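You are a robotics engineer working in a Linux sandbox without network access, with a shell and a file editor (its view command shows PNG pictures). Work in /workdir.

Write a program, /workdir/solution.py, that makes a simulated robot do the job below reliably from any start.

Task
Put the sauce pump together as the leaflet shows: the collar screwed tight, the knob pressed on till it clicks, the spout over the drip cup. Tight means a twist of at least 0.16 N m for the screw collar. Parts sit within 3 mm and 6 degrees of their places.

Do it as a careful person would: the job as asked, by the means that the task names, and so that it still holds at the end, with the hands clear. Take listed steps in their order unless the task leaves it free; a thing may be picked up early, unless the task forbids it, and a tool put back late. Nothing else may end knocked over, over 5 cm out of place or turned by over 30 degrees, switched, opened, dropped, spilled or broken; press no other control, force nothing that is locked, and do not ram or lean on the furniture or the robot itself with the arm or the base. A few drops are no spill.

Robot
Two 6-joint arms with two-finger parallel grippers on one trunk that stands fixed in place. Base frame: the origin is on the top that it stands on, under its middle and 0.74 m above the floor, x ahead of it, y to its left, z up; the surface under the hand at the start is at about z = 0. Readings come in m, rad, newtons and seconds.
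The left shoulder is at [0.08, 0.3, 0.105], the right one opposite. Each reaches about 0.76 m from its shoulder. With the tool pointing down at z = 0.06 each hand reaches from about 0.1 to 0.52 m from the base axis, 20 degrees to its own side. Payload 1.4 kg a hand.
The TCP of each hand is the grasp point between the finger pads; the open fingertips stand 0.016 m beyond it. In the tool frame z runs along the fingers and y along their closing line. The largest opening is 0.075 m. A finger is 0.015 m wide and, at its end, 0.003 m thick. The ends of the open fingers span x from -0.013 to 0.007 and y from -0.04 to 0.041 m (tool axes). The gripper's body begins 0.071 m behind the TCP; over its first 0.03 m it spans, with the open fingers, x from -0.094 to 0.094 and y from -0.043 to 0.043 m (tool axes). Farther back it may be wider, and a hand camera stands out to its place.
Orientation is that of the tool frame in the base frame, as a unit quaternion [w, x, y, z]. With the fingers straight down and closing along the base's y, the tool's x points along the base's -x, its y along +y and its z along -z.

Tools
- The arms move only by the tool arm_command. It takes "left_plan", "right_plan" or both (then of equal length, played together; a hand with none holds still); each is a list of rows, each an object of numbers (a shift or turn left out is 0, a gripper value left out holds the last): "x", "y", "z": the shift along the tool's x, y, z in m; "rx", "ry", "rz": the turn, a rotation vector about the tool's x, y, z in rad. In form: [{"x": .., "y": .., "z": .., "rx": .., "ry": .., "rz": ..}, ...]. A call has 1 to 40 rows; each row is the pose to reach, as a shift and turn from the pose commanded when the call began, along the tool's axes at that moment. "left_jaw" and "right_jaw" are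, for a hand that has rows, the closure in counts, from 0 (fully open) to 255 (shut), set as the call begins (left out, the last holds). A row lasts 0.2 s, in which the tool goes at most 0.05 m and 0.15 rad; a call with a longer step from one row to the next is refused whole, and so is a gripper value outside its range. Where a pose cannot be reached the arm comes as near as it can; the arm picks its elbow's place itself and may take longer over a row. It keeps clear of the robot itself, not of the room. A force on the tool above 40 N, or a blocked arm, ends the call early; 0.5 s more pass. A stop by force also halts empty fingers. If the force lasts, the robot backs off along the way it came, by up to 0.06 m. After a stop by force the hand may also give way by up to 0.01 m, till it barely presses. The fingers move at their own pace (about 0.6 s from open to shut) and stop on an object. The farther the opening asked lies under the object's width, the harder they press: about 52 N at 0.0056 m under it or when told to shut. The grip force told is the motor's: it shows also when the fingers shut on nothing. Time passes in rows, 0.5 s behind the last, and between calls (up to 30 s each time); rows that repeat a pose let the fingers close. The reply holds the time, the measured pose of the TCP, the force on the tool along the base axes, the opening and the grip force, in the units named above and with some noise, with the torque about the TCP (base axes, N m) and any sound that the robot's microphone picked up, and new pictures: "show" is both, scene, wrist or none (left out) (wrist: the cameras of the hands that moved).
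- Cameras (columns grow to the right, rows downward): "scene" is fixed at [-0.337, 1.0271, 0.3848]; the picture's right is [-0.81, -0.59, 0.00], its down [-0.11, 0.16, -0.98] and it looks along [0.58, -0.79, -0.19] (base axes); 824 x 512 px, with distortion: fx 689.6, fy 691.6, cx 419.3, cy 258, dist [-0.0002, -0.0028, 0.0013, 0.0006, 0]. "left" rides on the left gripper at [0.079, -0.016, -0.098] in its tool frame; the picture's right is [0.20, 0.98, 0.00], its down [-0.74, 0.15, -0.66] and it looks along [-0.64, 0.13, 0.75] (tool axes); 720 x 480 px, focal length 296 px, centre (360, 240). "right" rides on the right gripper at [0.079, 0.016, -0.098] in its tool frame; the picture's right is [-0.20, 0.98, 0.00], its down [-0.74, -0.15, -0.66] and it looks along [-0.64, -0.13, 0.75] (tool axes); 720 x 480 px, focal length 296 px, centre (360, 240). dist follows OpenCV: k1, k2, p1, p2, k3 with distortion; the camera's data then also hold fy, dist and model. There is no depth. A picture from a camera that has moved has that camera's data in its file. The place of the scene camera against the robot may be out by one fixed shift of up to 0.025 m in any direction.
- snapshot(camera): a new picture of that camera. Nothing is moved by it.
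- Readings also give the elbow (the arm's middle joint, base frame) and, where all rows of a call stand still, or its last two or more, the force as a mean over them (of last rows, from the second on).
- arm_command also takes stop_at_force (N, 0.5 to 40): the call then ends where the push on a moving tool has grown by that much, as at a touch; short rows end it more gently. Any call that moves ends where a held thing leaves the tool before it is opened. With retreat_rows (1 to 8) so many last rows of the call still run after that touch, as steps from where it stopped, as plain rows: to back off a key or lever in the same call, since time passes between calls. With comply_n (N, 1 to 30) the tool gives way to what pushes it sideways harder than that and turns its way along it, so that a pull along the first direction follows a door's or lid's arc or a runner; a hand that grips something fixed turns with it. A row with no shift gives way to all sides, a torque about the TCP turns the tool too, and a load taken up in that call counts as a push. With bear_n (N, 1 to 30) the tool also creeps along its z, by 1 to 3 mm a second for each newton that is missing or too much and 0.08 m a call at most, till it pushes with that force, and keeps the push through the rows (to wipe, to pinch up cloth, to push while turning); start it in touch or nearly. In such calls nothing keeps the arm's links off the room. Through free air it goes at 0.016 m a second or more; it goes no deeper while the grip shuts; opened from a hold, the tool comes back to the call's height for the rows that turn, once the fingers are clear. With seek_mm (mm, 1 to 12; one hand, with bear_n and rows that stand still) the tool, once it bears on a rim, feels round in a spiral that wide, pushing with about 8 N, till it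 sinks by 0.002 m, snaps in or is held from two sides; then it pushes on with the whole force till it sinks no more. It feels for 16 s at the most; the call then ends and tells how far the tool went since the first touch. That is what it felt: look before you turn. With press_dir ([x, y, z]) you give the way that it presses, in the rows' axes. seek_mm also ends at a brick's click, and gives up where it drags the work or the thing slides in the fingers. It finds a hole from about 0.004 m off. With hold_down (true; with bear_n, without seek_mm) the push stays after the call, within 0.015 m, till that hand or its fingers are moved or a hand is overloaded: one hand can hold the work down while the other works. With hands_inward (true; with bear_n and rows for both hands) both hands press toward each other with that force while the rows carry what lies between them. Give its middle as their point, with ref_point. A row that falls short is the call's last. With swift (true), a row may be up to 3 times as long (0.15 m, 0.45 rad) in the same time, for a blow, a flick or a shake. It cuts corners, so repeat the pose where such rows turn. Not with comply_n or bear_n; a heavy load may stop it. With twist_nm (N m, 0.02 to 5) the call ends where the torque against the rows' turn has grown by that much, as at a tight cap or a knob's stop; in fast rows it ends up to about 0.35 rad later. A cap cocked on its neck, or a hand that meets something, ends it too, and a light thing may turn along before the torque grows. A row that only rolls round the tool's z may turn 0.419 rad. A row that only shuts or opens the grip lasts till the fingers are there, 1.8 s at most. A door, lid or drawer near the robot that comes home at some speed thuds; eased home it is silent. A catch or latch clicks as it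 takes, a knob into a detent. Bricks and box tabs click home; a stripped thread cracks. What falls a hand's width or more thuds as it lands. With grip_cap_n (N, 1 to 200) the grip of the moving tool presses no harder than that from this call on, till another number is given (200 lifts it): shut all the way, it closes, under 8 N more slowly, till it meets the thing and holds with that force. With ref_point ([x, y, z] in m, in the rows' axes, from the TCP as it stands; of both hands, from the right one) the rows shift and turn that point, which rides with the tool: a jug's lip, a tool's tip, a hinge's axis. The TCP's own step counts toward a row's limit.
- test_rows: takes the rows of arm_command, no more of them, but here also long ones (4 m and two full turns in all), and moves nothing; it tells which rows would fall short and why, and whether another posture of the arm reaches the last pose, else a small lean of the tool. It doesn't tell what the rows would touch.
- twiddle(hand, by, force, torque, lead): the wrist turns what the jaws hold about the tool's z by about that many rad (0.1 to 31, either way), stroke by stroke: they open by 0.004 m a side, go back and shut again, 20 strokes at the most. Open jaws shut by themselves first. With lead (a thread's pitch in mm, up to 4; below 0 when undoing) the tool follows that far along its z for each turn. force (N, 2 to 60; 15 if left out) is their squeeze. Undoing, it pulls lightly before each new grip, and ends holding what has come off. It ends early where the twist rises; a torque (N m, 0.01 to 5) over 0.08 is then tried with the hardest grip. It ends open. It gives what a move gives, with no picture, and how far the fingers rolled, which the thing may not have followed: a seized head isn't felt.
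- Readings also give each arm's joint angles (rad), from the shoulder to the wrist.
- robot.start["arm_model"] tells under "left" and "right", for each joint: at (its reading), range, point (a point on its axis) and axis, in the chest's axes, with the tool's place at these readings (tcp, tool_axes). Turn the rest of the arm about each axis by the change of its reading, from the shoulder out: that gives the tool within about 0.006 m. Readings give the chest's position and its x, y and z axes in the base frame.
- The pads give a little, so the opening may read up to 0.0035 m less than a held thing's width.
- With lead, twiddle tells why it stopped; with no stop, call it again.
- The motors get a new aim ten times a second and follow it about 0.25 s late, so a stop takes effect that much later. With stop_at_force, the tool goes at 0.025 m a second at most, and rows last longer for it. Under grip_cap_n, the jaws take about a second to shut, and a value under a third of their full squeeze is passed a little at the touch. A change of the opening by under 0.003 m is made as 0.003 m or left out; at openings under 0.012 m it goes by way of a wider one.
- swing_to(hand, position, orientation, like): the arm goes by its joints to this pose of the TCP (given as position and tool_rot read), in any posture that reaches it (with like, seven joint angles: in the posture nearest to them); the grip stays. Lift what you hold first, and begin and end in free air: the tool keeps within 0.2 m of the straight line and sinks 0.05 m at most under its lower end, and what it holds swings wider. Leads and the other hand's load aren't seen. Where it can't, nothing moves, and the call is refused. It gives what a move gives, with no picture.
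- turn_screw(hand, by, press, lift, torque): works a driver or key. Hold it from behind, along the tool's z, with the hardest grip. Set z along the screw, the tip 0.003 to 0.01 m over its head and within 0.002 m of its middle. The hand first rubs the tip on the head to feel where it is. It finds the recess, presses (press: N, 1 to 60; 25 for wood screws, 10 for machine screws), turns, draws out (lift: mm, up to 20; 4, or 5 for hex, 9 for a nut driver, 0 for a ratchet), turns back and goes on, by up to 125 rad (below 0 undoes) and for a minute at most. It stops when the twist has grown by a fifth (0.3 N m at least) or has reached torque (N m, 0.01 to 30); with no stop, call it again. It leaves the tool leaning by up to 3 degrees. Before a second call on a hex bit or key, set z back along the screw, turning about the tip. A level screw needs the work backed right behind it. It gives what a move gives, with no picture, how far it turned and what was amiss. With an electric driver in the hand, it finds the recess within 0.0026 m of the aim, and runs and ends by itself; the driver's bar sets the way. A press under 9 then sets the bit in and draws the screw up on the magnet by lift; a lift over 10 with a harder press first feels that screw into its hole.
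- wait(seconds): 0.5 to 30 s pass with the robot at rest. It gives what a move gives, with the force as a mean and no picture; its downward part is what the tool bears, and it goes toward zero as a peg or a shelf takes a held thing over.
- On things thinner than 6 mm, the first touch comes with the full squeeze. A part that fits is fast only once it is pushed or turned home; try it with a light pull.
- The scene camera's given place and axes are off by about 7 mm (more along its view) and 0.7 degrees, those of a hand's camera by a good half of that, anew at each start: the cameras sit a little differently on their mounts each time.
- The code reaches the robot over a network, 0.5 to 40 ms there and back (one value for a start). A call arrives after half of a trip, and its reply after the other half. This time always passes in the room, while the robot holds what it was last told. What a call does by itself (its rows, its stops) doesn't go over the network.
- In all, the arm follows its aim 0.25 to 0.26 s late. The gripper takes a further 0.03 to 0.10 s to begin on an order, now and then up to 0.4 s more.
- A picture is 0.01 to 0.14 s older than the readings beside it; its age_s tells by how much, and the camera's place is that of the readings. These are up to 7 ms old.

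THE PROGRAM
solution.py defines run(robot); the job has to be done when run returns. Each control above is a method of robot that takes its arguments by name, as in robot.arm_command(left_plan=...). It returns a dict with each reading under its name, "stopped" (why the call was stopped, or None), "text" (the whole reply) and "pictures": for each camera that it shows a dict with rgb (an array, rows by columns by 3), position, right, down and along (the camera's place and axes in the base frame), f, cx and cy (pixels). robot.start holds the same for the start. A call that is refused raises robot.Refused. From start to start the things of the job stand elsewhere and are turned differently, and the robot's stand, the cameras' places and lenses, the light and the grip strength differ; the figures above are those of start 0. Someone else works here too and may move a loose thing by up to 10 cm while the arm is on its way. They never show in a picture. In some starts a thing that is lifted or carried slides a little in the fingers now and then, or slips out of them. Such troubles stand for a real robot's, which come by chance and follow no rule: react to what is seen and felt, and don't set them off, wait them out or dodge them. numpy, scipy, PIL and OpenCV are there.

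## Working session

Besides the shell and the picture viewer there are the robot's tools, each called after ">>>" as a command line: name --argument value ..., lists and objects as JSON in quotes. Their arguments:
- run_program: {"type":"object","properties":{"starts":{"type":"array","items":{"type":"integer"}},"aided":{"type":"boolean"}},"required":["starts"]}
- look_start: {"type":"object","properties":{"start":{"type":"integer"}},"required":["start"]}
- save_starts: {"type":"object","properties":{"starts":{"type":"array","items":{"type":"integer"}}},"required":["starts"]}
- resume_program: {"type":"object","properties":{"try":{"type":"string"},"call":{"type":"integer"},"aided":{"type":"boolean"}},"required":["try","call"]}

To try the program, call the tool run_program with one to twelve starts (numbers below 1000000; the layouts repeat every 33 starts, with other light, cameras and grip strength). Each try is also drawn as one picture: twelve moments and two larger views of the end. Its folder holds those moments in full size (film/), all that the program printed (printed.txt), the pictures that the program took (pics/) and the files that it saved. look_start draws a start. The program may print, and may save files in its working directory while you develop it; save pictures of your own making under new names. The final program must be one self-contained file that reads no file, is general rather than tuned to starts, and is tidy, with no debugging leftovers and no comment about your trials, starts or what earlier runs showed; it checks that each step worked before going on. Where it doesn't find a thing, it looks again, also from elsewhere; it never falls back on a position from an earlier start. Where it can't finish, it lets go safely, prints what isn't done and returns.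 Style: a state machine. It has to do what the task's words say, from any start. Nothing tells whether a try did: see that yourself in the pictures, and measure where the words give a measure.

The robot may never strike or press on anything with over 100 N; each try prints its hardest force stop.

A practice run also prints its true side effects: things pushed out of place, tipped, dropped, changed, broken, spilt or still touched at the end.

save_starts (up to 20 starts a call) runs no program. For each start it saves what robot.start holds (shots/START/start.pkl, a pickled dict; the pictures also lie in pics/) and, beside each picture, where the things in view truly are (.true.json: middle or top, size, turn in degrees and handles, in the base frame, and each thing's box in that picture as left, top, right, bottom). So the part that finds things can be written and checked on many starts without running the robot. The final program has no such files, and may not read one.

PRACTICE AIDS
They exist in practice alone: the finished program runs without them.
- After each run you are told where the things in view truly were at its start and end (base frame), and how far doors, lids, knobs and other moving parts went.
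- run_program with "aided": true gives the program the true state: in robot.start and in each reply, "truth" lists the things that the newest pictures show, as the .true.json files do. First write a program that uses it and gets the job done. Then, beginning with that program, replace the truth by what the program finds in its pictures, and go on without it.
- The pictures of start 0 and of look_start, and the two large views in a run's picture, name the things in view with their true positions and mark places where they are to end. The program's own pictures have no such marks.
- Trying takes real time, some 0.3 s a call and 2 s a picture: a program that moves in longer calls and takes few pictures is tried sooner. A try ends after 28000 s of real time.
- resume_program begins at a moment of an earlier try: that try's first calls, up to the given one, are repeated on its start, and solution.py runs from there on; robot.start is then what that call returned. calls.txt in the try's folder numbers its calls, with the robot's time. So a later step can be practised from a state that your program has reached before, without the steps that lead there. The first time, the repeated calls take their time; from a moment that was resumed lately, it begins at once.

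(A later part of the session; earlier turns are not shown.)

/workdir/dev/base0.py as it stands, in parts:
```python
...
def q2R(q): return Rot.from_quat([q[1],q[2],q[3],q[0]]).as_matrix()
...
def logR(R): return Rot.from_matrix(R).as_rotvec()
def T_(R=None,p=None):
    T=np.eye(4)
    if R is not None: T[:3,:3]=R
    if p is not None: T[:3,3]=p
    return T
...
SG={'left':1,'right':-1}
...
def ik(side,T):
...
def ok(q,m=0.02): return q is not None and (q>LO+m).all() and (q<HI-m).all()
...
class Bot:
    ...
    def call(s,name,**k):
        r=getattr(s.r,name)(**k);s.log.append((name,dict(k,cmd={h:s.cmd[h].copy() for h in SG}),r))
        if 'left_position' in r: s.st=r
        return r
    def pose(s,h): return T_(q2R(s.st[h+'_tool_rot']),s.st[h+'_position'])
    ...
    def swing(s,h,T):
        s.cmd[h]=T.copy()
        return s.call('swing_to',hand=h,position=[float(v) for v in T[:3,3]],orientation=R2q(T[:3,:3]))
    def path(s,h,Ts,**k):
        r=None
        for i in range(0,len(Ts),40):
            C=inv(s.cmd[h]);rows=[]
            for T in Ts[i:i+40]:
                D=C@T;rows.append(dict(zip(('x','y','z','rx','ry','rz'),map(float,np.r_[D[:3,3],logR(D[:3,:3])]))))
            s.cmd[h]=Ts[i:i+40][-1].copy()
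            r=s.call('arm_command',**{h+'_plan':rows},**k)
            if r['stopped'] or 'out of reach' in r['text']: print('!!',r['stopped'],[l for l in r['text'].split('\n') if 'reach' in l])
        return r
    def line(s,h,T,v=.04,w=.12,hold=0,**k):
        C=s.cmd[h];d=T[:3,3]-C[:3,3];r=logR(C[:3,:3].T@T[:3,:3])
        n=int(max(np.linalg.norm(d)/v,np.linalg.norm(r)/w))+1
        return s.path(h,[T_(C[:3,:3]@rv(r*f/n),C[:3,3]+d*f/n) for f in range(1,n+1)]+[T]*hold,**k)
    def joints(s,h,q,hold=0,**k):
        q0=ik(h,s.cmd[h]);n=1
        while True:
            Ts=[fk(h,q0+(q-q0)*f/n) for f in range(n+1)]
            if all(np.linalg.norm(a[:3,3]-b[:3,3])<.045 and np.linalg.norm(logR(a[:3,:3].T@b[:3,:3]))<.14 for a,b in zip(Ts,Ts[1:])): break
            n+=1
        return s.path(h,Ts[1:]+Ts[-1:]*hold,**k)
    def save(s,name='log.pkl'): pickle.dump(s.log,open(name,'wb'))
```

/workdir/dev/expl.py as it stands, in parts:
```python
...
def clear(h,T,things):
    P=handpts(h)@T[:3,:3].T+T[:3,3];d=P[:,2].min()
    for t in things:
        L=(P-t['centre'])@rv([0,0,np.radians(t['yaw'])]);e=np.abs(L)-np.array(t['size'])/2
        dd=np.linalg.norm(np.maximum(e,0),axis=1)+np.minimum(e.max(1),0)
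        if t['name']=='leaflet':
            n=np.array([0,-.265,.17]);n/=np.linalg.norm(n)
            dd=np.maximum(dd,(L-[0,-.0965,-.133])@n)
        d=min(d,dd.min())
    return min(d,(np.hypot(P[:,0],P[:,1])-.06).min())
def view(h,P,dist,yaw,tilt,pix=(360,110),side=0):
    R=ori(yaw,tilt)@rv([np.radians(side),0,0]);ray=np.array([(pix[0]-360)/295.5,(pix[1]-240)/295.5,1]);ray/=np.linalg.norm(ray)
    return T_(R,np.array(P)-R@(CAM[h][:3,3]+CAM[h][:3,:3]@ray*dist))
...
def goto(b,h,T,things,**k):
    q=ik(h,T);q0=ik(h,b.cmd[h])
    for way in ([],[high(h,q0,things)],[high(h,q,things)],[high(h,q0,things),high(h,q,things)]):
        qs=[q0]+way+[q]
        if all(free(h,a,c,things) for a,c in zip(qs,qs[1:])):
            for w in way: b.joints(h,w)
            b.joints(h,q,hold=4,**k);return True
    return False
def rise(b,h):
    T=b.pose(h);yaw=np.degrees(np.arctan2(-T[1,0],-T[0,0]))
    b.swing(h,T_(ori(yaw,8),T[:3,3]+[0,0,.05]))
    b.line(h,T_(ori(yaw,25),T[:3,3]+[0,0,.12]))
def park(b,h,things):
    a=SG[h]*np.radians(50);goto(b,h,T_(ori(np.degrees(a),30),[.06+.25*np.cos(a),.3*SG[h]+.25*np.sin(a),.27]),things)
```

```bash
cd /workdir; head -20 runs/006_start4/printed.txt | cut -c1-260; python3 - <<'E'
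import sys;sys.path.insert(0,'/workdir/dev')
from base0 import *
L=pickle.load(open('runs/006_start4/log.pkl','rb'))
for i,(n,k,r) in enumerate(L[:60]):
    if n in('arm_command','swing_to'):
        h='left' if 'left_plan' in k or k.get('hand')=='left' else 'right'
        T=T_(q2R(r[h+'_tool_rot']),r[h+'_position']);C=k['cmd'][h]
        print(i,n,h,len(k.get(h+'_plan',[])),C[:3,3],1e3*(T[:3,3]-C[:3,3]),np.degrees(logR(C[:3,:3].T@T[:3,:3])).round(1),r['stopped'],'reach' in r['text'])
E
```

```text
left pump base 4
left sauce jar 5
!! None ["left hand out of reach, approached as far as the arm can: row 4 (row 4: the arm would meet the robot's body; short by 0.007 m and 0.122 rad)"]
left drip cup 5
!! None ['left hand out of reach, approached as far as the arm can: row 7 (row 7: joint 4 at its end (1 is at the shoulder); short by 0.008 m and 0.017 rad)']
!! stopped in row 8 (left hand): the force on the tool passed its limit at 60 N (the readings are from after the stop); the commanded pose is now the measured one []
!! None ['left hand out of reach, approached as far as the arm can: row 9 (row 9: joint 4 at its end (1 is at the shoulder); short by 0.026 m and 0.122 rad)']
!! None ['left hand out of reach, approached as far as the arm can: row 10 (row 10: joint 4 at its end (1 is at the shoulder); short by 0.011 m and 0.07 rad)']
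left pump lid 4
!! None ['left hand out of reach, approached as far as the arm can: row 13 (row 13: joint 4 at its end (1 is at the shoulder); short by 0.002 m and 0.07 rad)']
left pump barrel 4
!! stopped in row 7 (left hand): the force on the tool passed its limit at 94 N (the readings are from after the stop); the commanded pose is now the measured one []
!! None ['left hand out of reach, approached as far as the arm can: row 8 (row 8: joint 4 at its end (1 is at the shoulder); short by 0.003 m and 0.07 rad)']
!! None ['left hand out of reach, approached as far as the arm can: row 8 (row 8: joint 4 at its end (1 is at the shoulder); short by 0.03 m and 0.14 rad)']
!! stopped in row 9 (left hand): the force on the tool passed its limit at 70 N (the readings are from after the stop); the commanded pose is now the measured one []
left screw collar 5
!! None ['left hand out of reach, approached as far as the arm can: row 9 (row 9: joint 4 at its end (1 is at the shoulder); short by 0.029 m and 0.122 rad)']
right pump base 4
!! None ["right hand out of reach, approached as far as the arm can: row 7 (row 7: the arm would meet the robot's body; short by 0.01 m and 0.017 rad)"]
!! None ["right hand out of reach, approached as far as the arm can: row 1 (row 1: the arm would meet the robot's body; short by 0.009 m and 0.122 rad)"]
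1 swing_to left 0 [0.3999 0.2964 0.1769] [ 3.3 -1.5 -2.8] [ 0.3 -0.1  0.2] None False
2 arm_command left 3 [0.3999 0.2964 0.2469] [-2.4 -0.3 -2.9] [0.4 1.3 0.1] None False
3 arm_command left 11 [0.2207 0.4915 0.27  ] [ 0.3031 -0.8111  0.4   ] [-0.4 -0.1 -0.3] None False
4 swing_to right 0 [ 0.3969 -0.2979  0.1819] [ 3.7  0.5 -2.6] [-0.3 -0.1 -0.2] None False
5 arm_command right 3 [ 0.3969 -0.2979  0.2519] [-3.7  1.3 -4.8] [-0.2  1.5 -0.3] None False
6 arm_command right 11 [ 0.2207 -0.4915  0.27  ] [ 1.3031 -2.7889  0.9   ] [ 0.4 -0.5  0.6] None False
7 arm_command left 19 [0.2618 0.0348 0.0893] [-6.6718 -0.4781  1.5989] [ 0.4  0.  -0.3] None False
10 arm_command left 9 [0.2388 0.0781 0.084 ] [-0.5143  2.1896 -1.527 ] [-0.5  0.8 -0.5] None False
13 arm_command left 14 [0.253  0.057  0.0921] [-1.7118 -1.6909 -0.2902] [0.8 0.3 0.5] None False
16 arm_command left 22 [0.2434 0.0395 0.0921] [1.3437 0.1052 0.4098] [-0.5  0.2 -0.6] None False
19 arm_command left 9 [0.2061 0.0729 0.28  ] [ 1.8994 -3.8436 -0.7   ] [ 0.8 -0.6  1.7] None False
20 arm_command left 14 [0.3605 0.3896 0.142 ] [-0.7941  2.6373  0.0091] [-0.4  0.6 -0.3] None False
23 arm_command left 14 [0.4242 0.3901 0.152 ] [ 0.9414 -0.4202  0.8101] [0.7 0.2 0.2] None False
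26 arm_command left 22 [0.4254 0.4023 0.152 ] [-0.0972  1.1694 -0.5899] [-0.2  0.4 -0.8] None False
29 arm_command left 22 [0.3849 0.3048 0.1286] [-2.1946 -0.9611 -2.1507] [-0.2  0.7  0.9] None False
32 arm_command left 12 [0.3186 0.2224 0.28  ] [6.0046 1.1429 0.6   ] [-1.3 -0.8 -1.6] None False
33 arm_command left 11 [0.3445 0.4533 0.1286] [-1.6587 -0.2092 -0.2507] [-0.1  0.7 -0.8] None False
36 arm_command left 15 [0.2596 0.3951 0.0656] [ 0.8892 -0.1507  2.0489] [ 0.6 -0.5  0.5] None False
39 arm_command left 9 [0.2198 0.3846 0.0663] [7.2543 1.2824 8.4363] [-0.1 14.5 -0.8] None True
42 arm_command left 14 [0.2304 0.3957 0.0694] [12.3385  1.2974  4.1714] [-11.6   5.4   2.5] None False
45 arm_command left 22 [0.2471 0.375  0.0826] [14.8686  4.3488  2.4352] [12.2  4.5 -2.9] None False
48 arm_command left 11 [0.215  0.3948 0.0621] [7.187  1.6449 7.5753] [ 6.9  9.  -9.1] None False
51 arm_command left 9 [0.3263 0.2556 0.28  ] [ 27.3829  76.7431 -66.7   ] [13.4 13.2  2.5] None True
52 arm_command left 10 [0.3786 0.2475 0.066 ] [-36.1523  50.3269 -40.855 ] [11.4 12.7  6.8] stopped in row 8 (left hand): the force on the tool passed its limit at 60 N (the readings are from after the stop); the commanded pose is now the measured one False
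55 arm_command left 13 [0.3581 0.2696 0.0564] [-51.551   31.1809 -27.545 ] [-5.5 22.6  9.9] None False
58 arm_command left 9 [0.3295 0.2842 0.28  ] [ 29.4628  80.801  -73.6   ] [10.  17.1 -5.9] None True
59 arm_command left 15 [0.3554 0.2465 0.0959] [-32.9886  50.5922 -55.6537] [19.4 -6.5 -3.8] None False
```

```bash
cd /workdir
python3 - <<'E'
import re
s=open('dev/base0.py').read()
s=s.replace("""            if r['stopped'] or 'out of reach' in r['text']: print('!!',r['stopped'],[l for l in r['text'].split('\\n') if 'reach' in l])
""","""            if r['stopped'] or 'out of reach' in r['text']:
                print('!!',r['stopped'],[l for l in r['text'].split('\\n') if 'reach' in l])
                if r['stopped'] and 'force' in r['stopped'] and 'stop_at_force' not in k: s.save();raise RuntimeError('stop')
                s.call('wait',seconds=.5);s.cmd[h]=s.pose(h)
                if not r['stopped']: s.swing(h,s.pose(h))
                return r
""")
open('dev/base0.py','w').write(s)
s=open('dev/expl.py').read()
s=s.replace("    return min(d,(np.hypot(P[:,0],P[:,1])-.06).min())","    return min(d,(np.hypot(P[:,0],P[:,1])-.06).min(),(np.hypot(P[:,0]-.06,P[:,1]-.3*SG[h])-.075).min())")
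s=s.replace("""            for w in way: b.joints(h,w)
            b.joints(h,q,hold=4,**k);return True""","""            for w in way:
                if 'out of reach' in b.joints(h,w)['text']: return False
            return 'out of reach' not in b.joints(h,q,hold=4,**k)['text']""")
open('dev/expl.py','w').write(s)
E
cat > solution.py <<'E'
import sys;sys.path.insert(0,'/workdir/dev')
from expl import *
def run(robot):
    b=Bot(robot);things=robot.start['truth'];rng=np.random.default_rng(0)
    for h in SG: rise(b,h);park(b,h,things)
    r=robot.test_rows(left_plan=[dict(z=.05),dict(z=.1,x=.2),dict(x=-.5)]);print(r)
    for h in SG:
        for t in things:
            c=np.array(t['centre'])
            if t['name']=='leaflet' or (t['name']!='pump base' and (c[1]>0.0)!=(h=='left')): continue
            az=np.degrees(np.arctan2(c[1]-.3*SG[h],c[0]-.06));n=0
            big=max(t['size'])
            for dy,tilt,pix in ((0,0,(360,120)),(0,35,(345,130)),(70,10,(360,120)),(50,50,(360,130)),(0,65,(360,130)),(-50,50,(360,130)),(-70,10,(360,120))):
                for d in np.arange(.10+big*.3,.3,.015):
                    T=view(h,c,d,az+dy,tilt,pix)
                    if ok(ik(h,T),.05) and clear(h,T,things)>.025:
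                        if goto(b,h,T,things):
                            b.call('wait',seconds=.5);b.call('snapshot',camera=h);b.log[-1][1]['what']=t['name'];n+=1
                        break
            print(h,t['name'],n)
        park(b,h,things)
    b.save()
E
```

```text
(no output)
```

>>> run_program --starts '[10]' --aided true

```text
start 10: the program ran to its end; ended at 282 s after 173 calls; force stops 0; side effects: none; picture: runs/007_start10/film.png
truly, at the start (base frame, m): pump base middle [0.342, 0.039, 0.019], turned 88.0 degrees; sauce jar middle [0.378, 0.386, 0.05], turned -114.0 degrees; drip cup middle [0.166, 0.113, 0.01], turned -132.0 degrees; pump lid middle [0.399, 0.233, 0.007], turned -94.0 degrees; pump barrel middle [0.225, 0.257, 0.052], turned 118.0 degrees; valve ball middle [0.464, 0.165, 0.008], turned 14.0 degrees; pump spring middle [0.42, 0.135, 0.031], turned -14.0 degrees; pump plunger middle [0.519, -0.239, 0.043], turned 122.0 degrees; portion ring middle [0.398, -0.38, 0.007], turned -154.0 degrees; pump spout middle [0.38, -0.292, 0.077], turned -94.0 degrees; screw collar middle [0.135, -0.235, 0.009], turned -93.0 degrees; pump knob middle [0.178, -0.098, 0.014], turned -76.0 degrees; drying holder middle [0.401, -0.218, 0.029], turned -92.0 degrees; leaflet middle [0.602, 0.073, 0.133], turned -89.0 degrees
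truly, at the end (base frame, m): pump base middle [0.342, 0.039, 0.019], turned 88.0 degrees; sauce jar middle [0.378, 0.386, 0.05], turned -114.0 degrees; drip cup middle [0.166, 0.113, 0.01], turned -132.0 degrees; pump lid middle [0.399, 0.233, 0.007], turned -94.0 degrees; pump barrel middle [0.225, 0.257, 0.052], turned 118.0 degrees; valve ball middle [0.464, 0.165, 0.008], turned 14.0 degrees; pump spring middle [0.42, 0.135, 0.031], turned -14.0 degrees; pump plunger middle [0.519, -0.239, 0.043], turned 122.0 degrees; portion ring middle [0.398, -0.38, 0.007], turned -154.0 degrees; pump spout middle [0.38, -0.292, 0.077], turned -94.0 degrees; screw collar middle [0.135, -0.235, 0.009], turned -93.0 degrees; pump knob middle [0.178, -0.098, 0.014], turned -76.0 degrees; drying holder middle [0.401, -0.218, 0.029], turned -92.0 degrees
{'stopped': None, 'text': "left hand would fall short: row 2, 3 (row 2: the arm would meet the robot's body; short by 0.055 m and 0.0 rad; no clear posture reaches the last pose from here)", 'left hand would fall short': "row 2, 3 (row 2: the arm would meet the robot's body; short by 0.055 m and 0.0 rad; no clear posture reaches the last pose from here)", 'truth': [{'name': 'pump base', 'centre': [0.342, 0.039, 0.019], 'size': [0.11, 0.21, 0.037], 'yaw': 88.0, 'tilt': 0, 'foot_top_z': [0.0, 0.037]}, {'name': 'sauce jar', 'centre': [0.378, 0.386, 0.05], 'size': [0.058, 0.12, 0.1], 'yaw': -114.0, 'tilt': 0, 'foot_top_z': [0.0, 0.1]}, {'name': 'drip cup', 'centre': [0.166, 0.113, 0.01], 'size': [0.058, 0.05, 0.02], 'yaw': -132.0, 'tilt': 0, 'foot_top_z': [0.0, 0.02]}, {'name': 'pump lid', 'centre': [0.399, 0.233, 0.007], 'size': [0.058, 0.12, 0.014], 'yaw': -94.0, 'tilt': 0, 'foot_top_z': [0.0, 0.014]}, {'name': 'pump barrel', 'centre':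 [0.225, 0.257, 0.052], 'size': [0.048, 0.048, 0.104], 'yaw': 118.0, 'tilt': 0, 'foot_top_z': [0.0, 0.104]}, {'name': 'valve ball', 'centre': [0.464, 0.165, 0.008], 'size': [0.016, 0.016, 0.016], 'yaw': 14.0, 'tilt': 0, 'foot_top_z': [0.0, 0.016]}, {'name': 'pump spring', 'centre': [0.42, 0.135, 0.031], 'size': [0.024, 0.024, 0.062], 'yaw': -14.0, 'tilt': 0, 'foot_top_z': [0.0, 0.062]}, {'name': 'pump plunger', 'centre': [0.519, -0.239, 0.043], 'size': [0.024, 0.024, 0.085], 'yaw': 122.0, 'tilt': 0, 'foot_top_z': [0.0, 0.085]}, {'name': 'portion ring', 'centre': [0.398, -0.38, 0.007], 'size': [0.026, 0.026, 0.014], 'yaw': -154.0, 'tilt': 0, 'foot_top_z': [0.0, 0.014]}, {'name': 'pump spout', 'centre': [0.38, -0.292, 0.077], 'size': [0.026, 0.087, 0.14], 'yaw': -94.0, 'tilt': 2, 'foot_top_z': [0.006, 0.149]}, {'name': 'screw collar', 'centre': [0.135, -0.235, 0.009], 'size': [0.042, 0.042, 0.018], 'yaw': -93.0, 'tilt': 0, 'foot_top_z': [0.0, 0.018]}, {'name': 'pump knob', 'centre': [0.178, -0.098, 0.014], 'size': [0.04, 0.04, 0.028], 'yaw': -76.0, 'tilt': 0, 'foot_top_z': [0.0, 0.028]}, {'name': 'drying holder', 'centre': [0.401, -0.218, 0.029], 'size': [0.2, 0.07, 0.058], 'yaw': -92.0, 'tilt': 0, 'foot_top_z': [0.0, 0.058]}], 'pictures': {}}
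left pump base 6
left sauce jar 5
left drip cup 3
left pump lid 5
left pump barrel 0
left valve ball 4
left pump spring 5
right pump base 5
right pump plunger 1
right portion ring 3
right pump spout 3
right screw collar 0
right pump knob 3
right drying holder 4
```

```bash
cd /workdir; cat > dev/pics.py <<'E'
from base0 import *
def load(run):
    L=pickle.load(open(f'/workdir/runs/{run}/log.pkl','rb'));out=[];st=L[0][2]
    for n,k,r in L:
        if 'left_position' in r: st=r
        if n=='snapshot':
            h=k['camera'];p=r['pictures'][h]
            out.append(dict(h=h,what=k.get('what'),rgb=p['rgb'],C=T_(np.array([p['right'],p['down'],p['along']]).T,p['position']),st=st,cmd=k['cmd'],truth=r.get('truth'),p=p))
    return out
def proj(C,P):
    L=(np.asarray(P)-C[:3,3])@C[:3,:3];return L[...,:2]/L[...,2:]*295.5+[360,240]
def crop(rgb,c,r,size,g=.7):
    k=size/(2*r);M=np.array([[-k,0,size/2+k*c[0]],[0,-k,size/2+k*c[1]]])
    im=cv2.warpAffine(rgb[...,::-1],M,(size,size),flags=cv2.INTER_CUBIC)
    return ((im/255.)**g*255).astype(np.uint8)
def grid(ims,n):
    while len(ims)%n: ims.append(np.zeros_like(ims[0]))
    return np.vstack([np.hstack(ims[i:i+n]) for i in range(0,len(ims),n)])
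E
cd dev; python3 - <<'E'
from pics import *
A=load('007_start10')
ims=[cv2.putText(cv2.resize(a['rgb'][::-1,::-1,::-1],(540,360),interpolation=cv2.INTER_AREA),str(i),(5,25),0,.8,(0,255,255),2) for i,a in enumerate(A) if a['what']=='pump base']
cv2.imwrite('/tmp/v/a.jpg',grid(ims[:9],3))
print([(i,a['what'].split()[-1]) for i,a in enumerate(A)])
print([(i,a['what'].split()[-1]) for i,a in enumerate(load('006_start4'))])
E
```

```text
[(0, 'base'), (1, 'base'), (2, 'base'), (3, 'base'), (4, 'base'), (5, 'base'), (6, 'jar'), (7, 'jar'), (8, 'jar'), (9, 'jar'), (10, 'jar'), (11, 'cup'), (12, 'cup'), (13, 'cup'), (14, 'lid'), (15, 'lid'), (16, 'lid'), (17, 'lid'), (18, 'lid'), (19, 'ball'), (20, 'ball'), (21, 'ball'), (22, 'ball'), (23, 'spring'), (24, 'spring'), (25, 'spring'), (26, 'spring'), (27, 'spring'), (28, 'base'), (29, 'base'), (30, 'base'), (31, 'base'), (32, 'base'), (33, 'plunger'), (34, 'ring'), (35, 'ring'), (36, 'ring'), (37, 'spout'), (38, 'spout'), (39, 'spout'), (40, 'knob'), (41, 'knob'), (42, 'knob'), (43, 'holder'), (44, 'holder'), (45, 'holder'), (46, 'holder')]
[(0, 'base'), (1, 'base'), (2, 'base'), (3, 'base'), (4, 'jar'), (5, 'jar'), (6, 'jar'), (7, 'jar'), (8, 'jar'), (9, 'cup'), (10, 'cup'), (11, 'cup'), (12, 'cup'), (13, 'cup'), (14, 'lid'), (15, 'lid'), (16, 'lid'), (17, 'lid'), (18, 'barrel'), (19, 'barrel'), (20, 'barrel'), (21, 'barrel'), (22, 'collar'), (23, 'collar'), (24, 'collar'), (25, 'collar'), (26, 'collar'), (27, 'base'), (28, 'base'), (29, 'base'), (30, 'base'), (31, 'ball'), (32, 'ball'), (33, 'ball'), (34, 'ball'), (35, 'spring'), (36, 'spring'), (37, 'spring'), (38, 'spring'), (39, 'plunger'), (40, 'plunger'), (41, 'plunger'), (42, 'ring'), (43, 'ring'), (44, 'ring'), (45, 'ring'), (46, 'spout'), (47, 'spout'), (48, 'spout'), (49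, 'spout'), (50, 'knob'), (51, 'knob'), (52, 'knob'), (53, 'knob'), (54, 'holder'), (55, 'holder'), (56, 'holder')]
```

View /tmp/v/a.jpg

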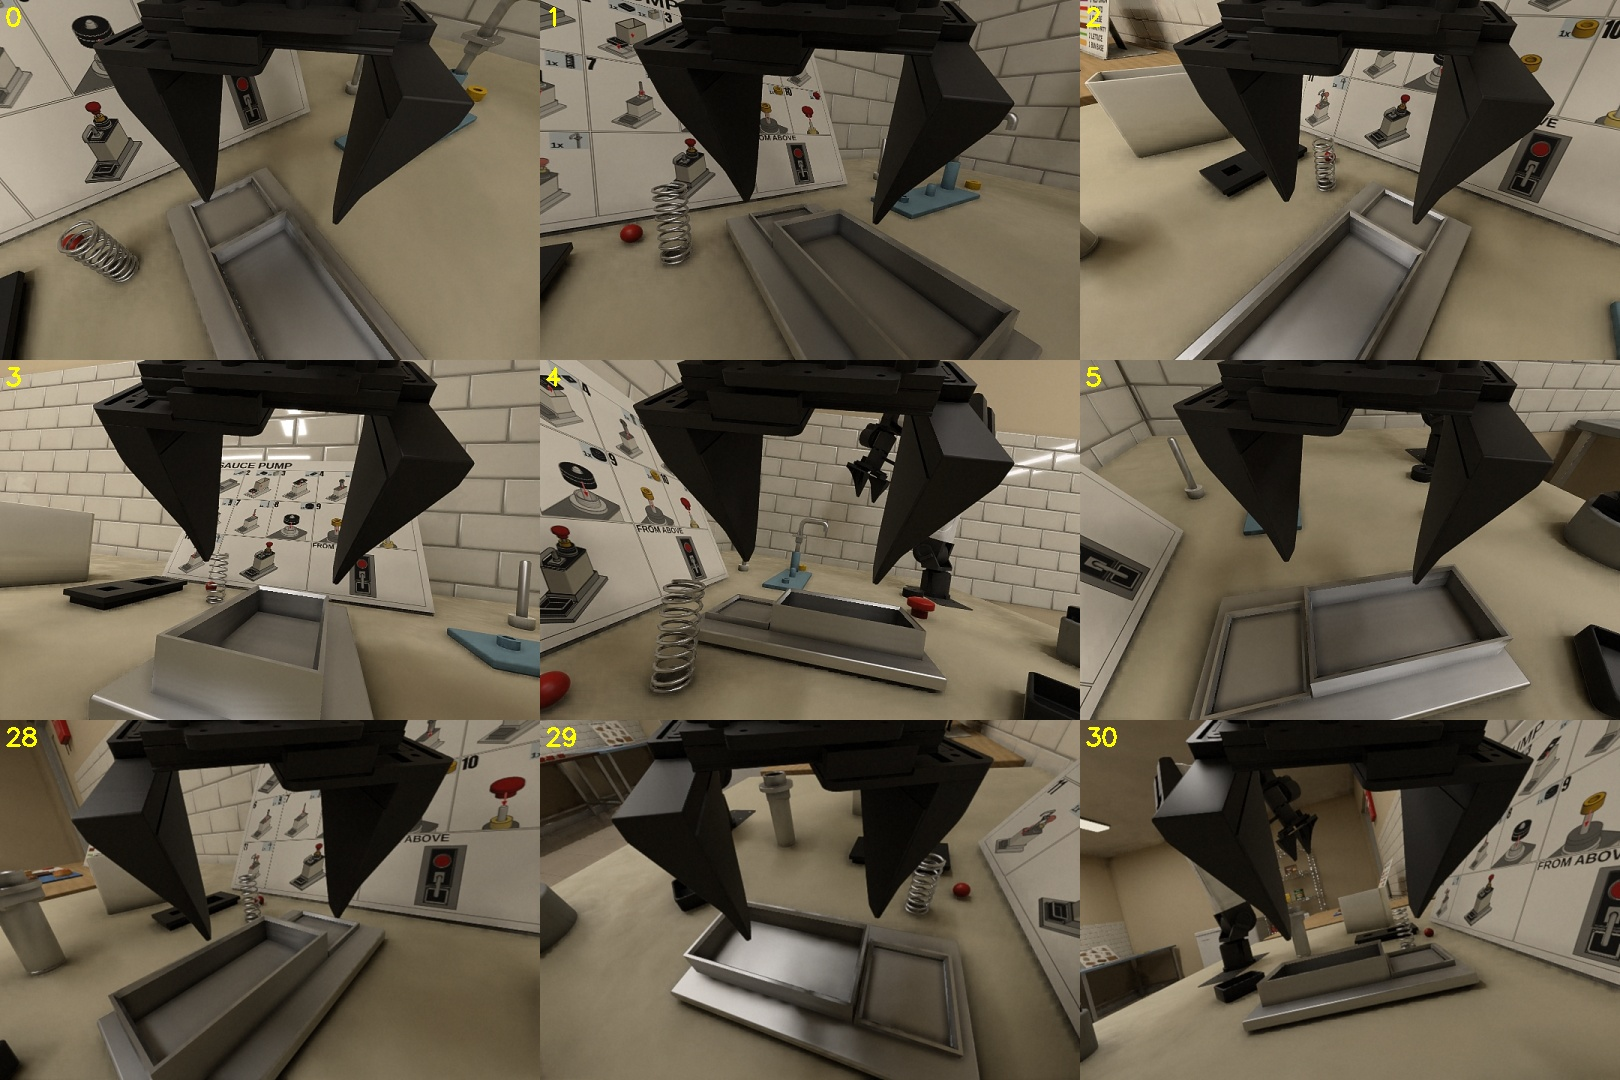

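```bash
cd /workdir/dev; python3 - <<'E'
from pics import *
A=load('007_start10');B=load('006_start4')
def cr(S,i,name=None,size=400,f=.75):
    a=S[i];name=name or a['what'];t=[t for t in pickle.load(open('/workdir/shots/%d/start.pkl'%(10 if S is A else 4),'rb')).get('truth',None) or __import__('json').load(open('/workdir/shots/%d/pics/000_scene.true.json'%(10 if S is A else 4)))['things'] if t['name']==name][0]
    c=proj(a['C'],t['centre']);d=np.linalg.norm(a['C'][:3,3]-t['centre'])
    im=crop(a['rgb'],c,max(t['size'])*f*295/d+12,size,.6)
    return cv2.putText(im,('A' if S is A else 'B')+str(i),(5,25),0,.8,(0,255,255),2)
cv2.imwrite('/tmp/v/a.jpg',grid([cr(A,i) for i in (6,7,10,11,12,14,15,16,17,18)]+[cr(B,i) for i in (18,19,20,21)]+[cr(A,29,'pump barrel')],5))
cv2.imwrite('/tmp/v/b.jpg',grid([cr(B,i) for i in (22,23,24)]+[cr(A,i) for i in (23,24,33,34,35,40,41,42,37,38,39,44)],5))
E
```

```text
(no output)
```

View /tmp/v/a.jpg

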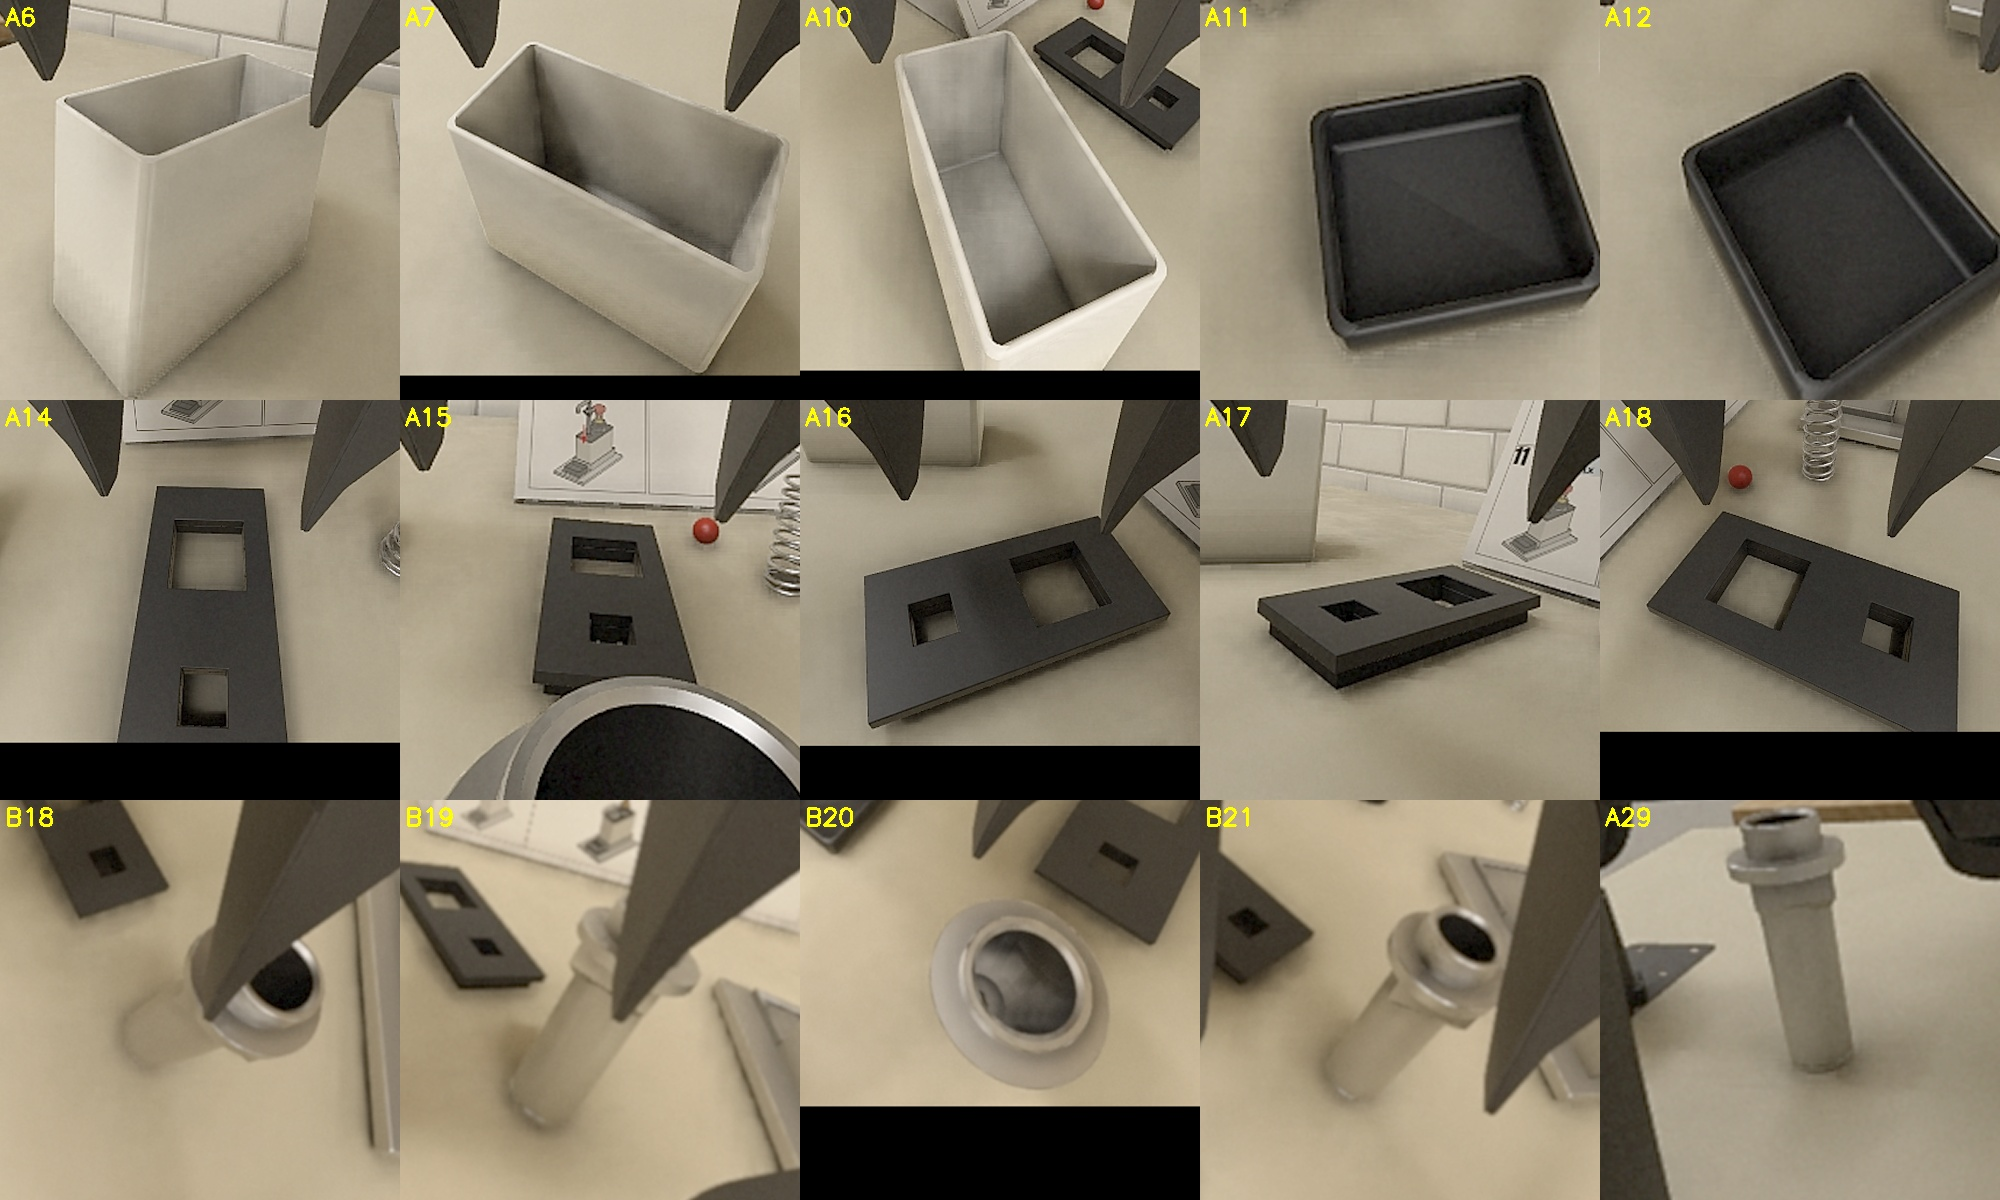

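View /tmp/v/b.jpg

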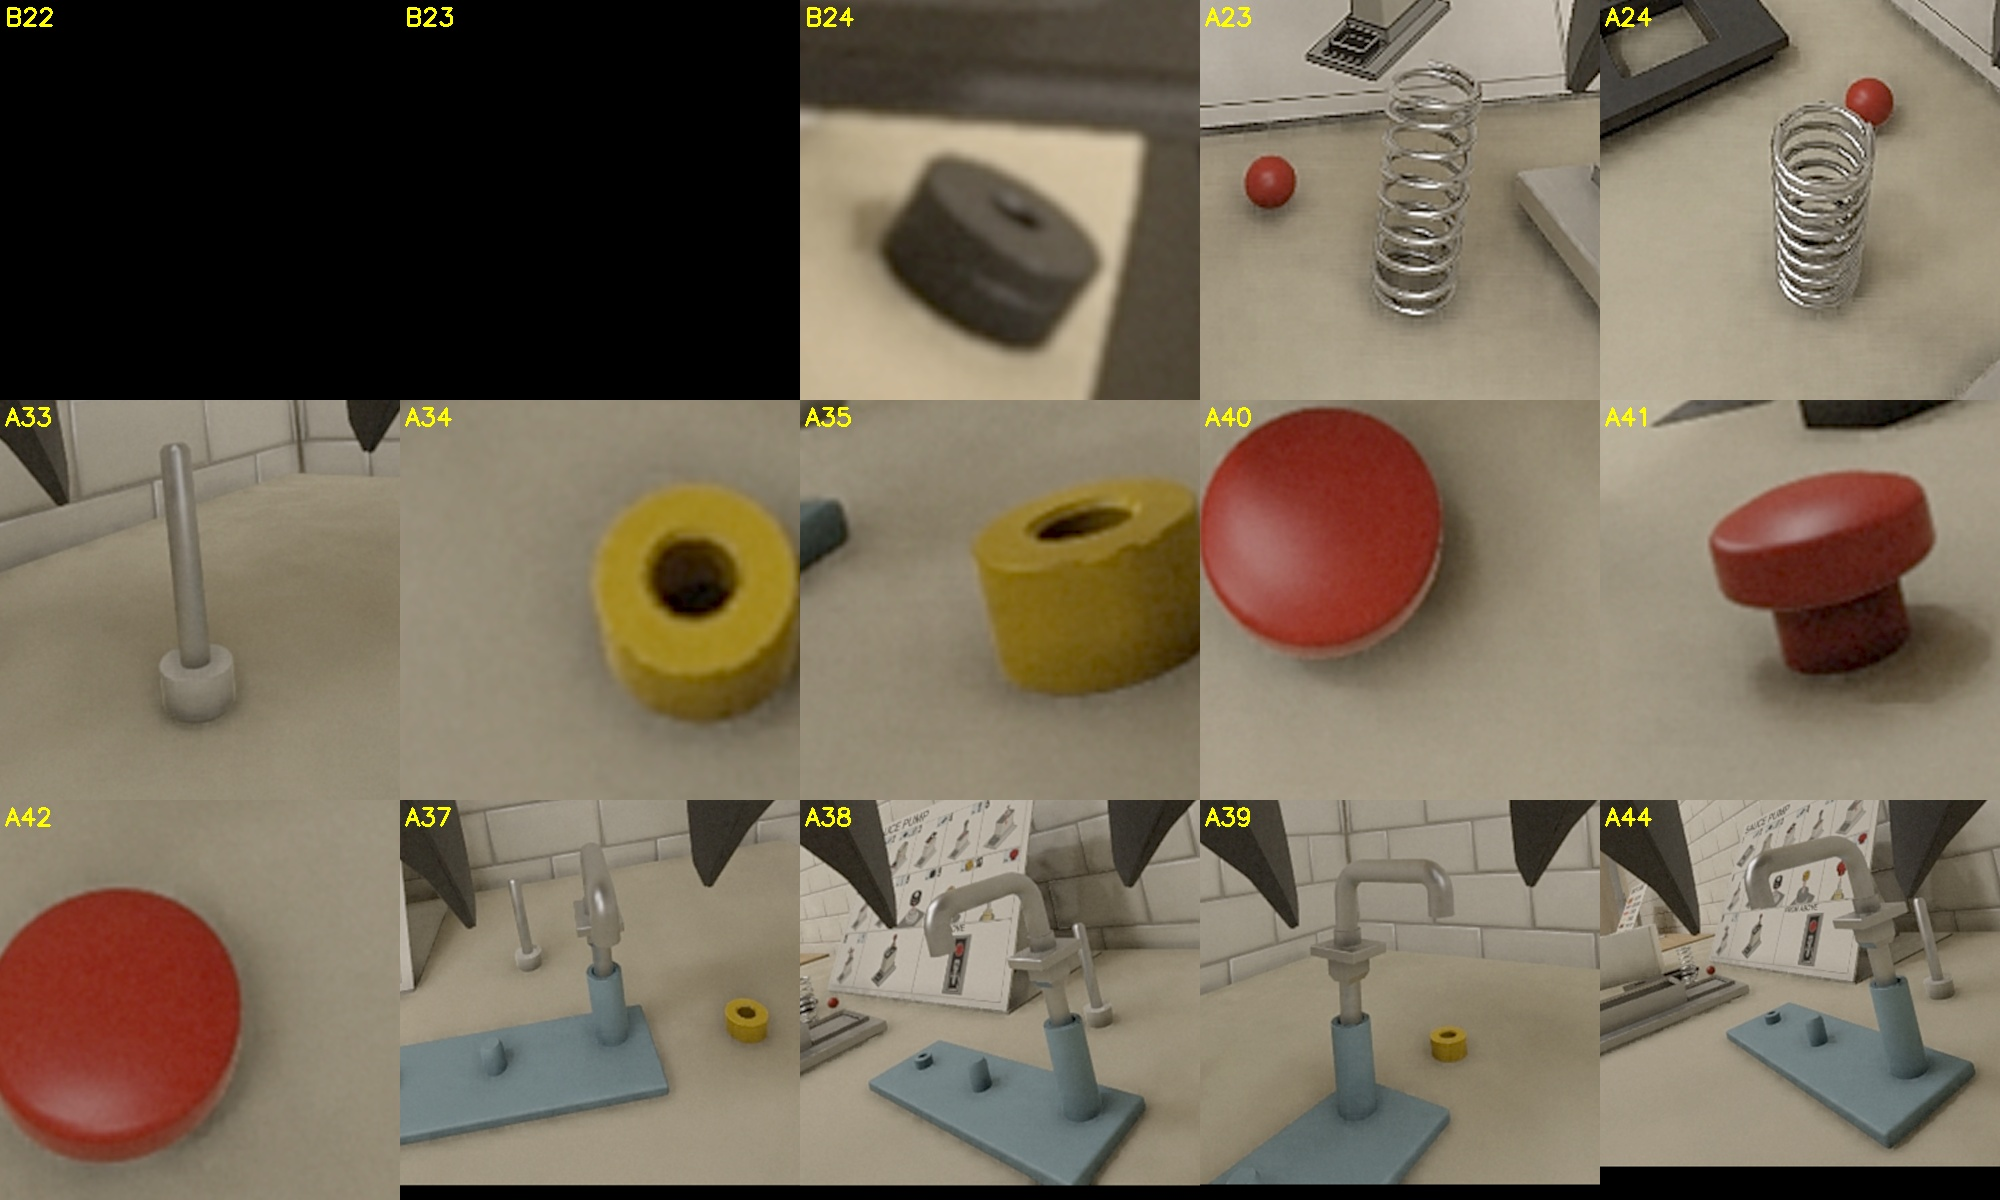

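```bash
cd /workdir
cd dev; cat > rough.py <<'E'
from pics import *
import json
from scipy.optimize import least_squares
A=load('007_start10');TH={t['name']:t for t in json.load(open('/workdir/shots/10/pics/000_scene.true.json'))['things']}
for a in A: a['q']=ik(a['h'],a['C']@inv(CAM[a['h']]))
def cam(a,th): return fk(a['h'],a['q']+th[:6])@CAM[a['h']]
if __name__=='__main__':
    obs={'left':[],'right':[]}
    for i,a in enumerate(A):
        f=a['rgb'].astype(float)+5;r,g,b=f.transpose(2,0,1)
        for name,m in (('valve ball',r>2.2*g),('portion ring',(g>2.2*b)&(r<1.6*g)),('pump knob',r>2.2*g)):
            c=np.array(TH[name]['centre'])+([0,0,.006] if 'knob' in name else 0);L=(c-a['C'][:3,3])@a['C'][:3,:3]
            if L[2]<.05: continue
            p=proj(a['C'],c);rad=TH[name]['size'][0]/2*295/L[2]
            n,lab,st,ce=cv2.connectedComponentsWithStats(m.astype(np.uint8))
            for k in range(1,n):
                if .6<st[k,4]/(np.pi*rad**2)<1.7 and np.linalg.norm(ce[k]-p)<45: obs[a['h']].append((i,c,ce[k]))
    out={}
    for h in obs:
        def res(th): return np.r_[np.concatenate([proj(cam(A[i],th),c)-p for i,c,p in obs[h]]),th/.05]
        r=least_squares(res,np.zeros(6),loss='soft_l1');print(h,len(obs[h]),np.degrees(r.x),np.abs(res(np.zeros(6))).mean(),np.median(np.abs(r.fun)));out[h]=r.x
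        print(r.fun[:-6].round(1))
    pickle.dump(out,open('rough.pkl','wb'))
E
python3 rough.py
```

```text
left 27 [ 0.0253  1.0316 -1.7698  2.0291  0.3644 -2.1215] 5.744078111072847 1.7291943051753123
[ 6.7 -1.2  0.2  0.3  3.  -4.5 -0.4  0.9  2.8  1.5 -0.9 -6.4 -1.8  1.  -1.3  0.2 -0.9  3.1 -0.6  2.6  0.2  0.3  1.1 -2.6  0.3 -3.   4.4 -4.4  6.1  0.1 -1.8
  2.6  0.9  0.7  2.4 -2.4 -2.6  2.7  5.8  4.9  3.9  1.5  2.4 -1.7 -1.3  1.2 -3.8  0.5  6.2 -3.6  4.4  6.1  6.3  3.1]
right 18 [ 0.3578  1.9847 -2.6568  4.1162 -0.8746  2.0217] 11.27470364910803 3.1798990925134376
[-15.  -17.6  -5.2  -2.9  17.7   8.5  -3.3   4.5   2.8   0.6   9.7  -1.7   6.1  -0.9  -0.5   1.2   3.   -1.6   1.2  -0.2 -36.6  -7.2 -10.  -10.2 -18.2  20.5
   0.2  -8.4   2.    4.3 -15.8   3.5   5.5   1.   10.8   2.6]
```

```bash
cd /workdir/dev; cat > t2.py <<'E'
from pics import *
A=load('007_start10');B=load('006_start4')
def edges(rgb):
    f=np.log(rgb.astype(np.float32)+16)
    M=np.array([[.3,.5,.2],[1.2,.6,-1.8],[1.2,-1.2,0]],np.float32)
    f=cv2.transform(f,M)
    f[...,0]=cv2.GaussianBlur(f[...,0],(0,0),.8);f[...,1:]=cv2.GaussianBlur(np.ascontiguousarray(f[...,1:]),(0,0),1.3)
    gx=cv2.Scharr(f,-1,1,0,scale=1/32);gy=cv2.Scharr(f,-1,0,1,scale=1/32)
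    noise=np.median(np.abs(gx[:180:3,::3]).reshape(-1,3),0)*1.48;print(noise)
    gx/=np.maximum(noise/noise[0],1);gy/=np.maximum(noise/noise[0],1)
    a=cv2.GaussianBlur((gx*gx-gy*gy).sum(2),(0,0),.8);b=cv2.GaussianBlur(2*(gx*gy).sum(2),(0,0),.8)
    m=np.sqrt(np.hypot(a,b));t=np.arctan2(b,a)/2
    k=100/noise[0]
    e=cv2.Canny(np.clip(m*np.cos(t)*k,-3e4,3e4).astype(np.int16),np.clip(m*np.sin(t)*k,-3e4,3e4).astype(np.int16),200,350,L2gradient=True)
    n,lab,st,_=cv2.connectedComponentsWithStats(e);e=(st[:,4]>=8)[lab]&(e>0)
    o=rgb[...,::-1].copy();o[e]=(0,255,0);return o[::-1,::-1]
t=time.time()
cv2.imwrite('/tmp/v/a.jpg',grid([edges(x['rgb']) for x in (A[0],A[29],B[19],A[37])],2));print(time.time()-t)
E
python3 t2.py
```

```text
[0.0054 0.003  0.0015]
[0.0071 0.0035 0.0018]
[0.0035 0.0022 0.0011]
[0.0051 0.0033 0.0019]
0.16696643829345703
```

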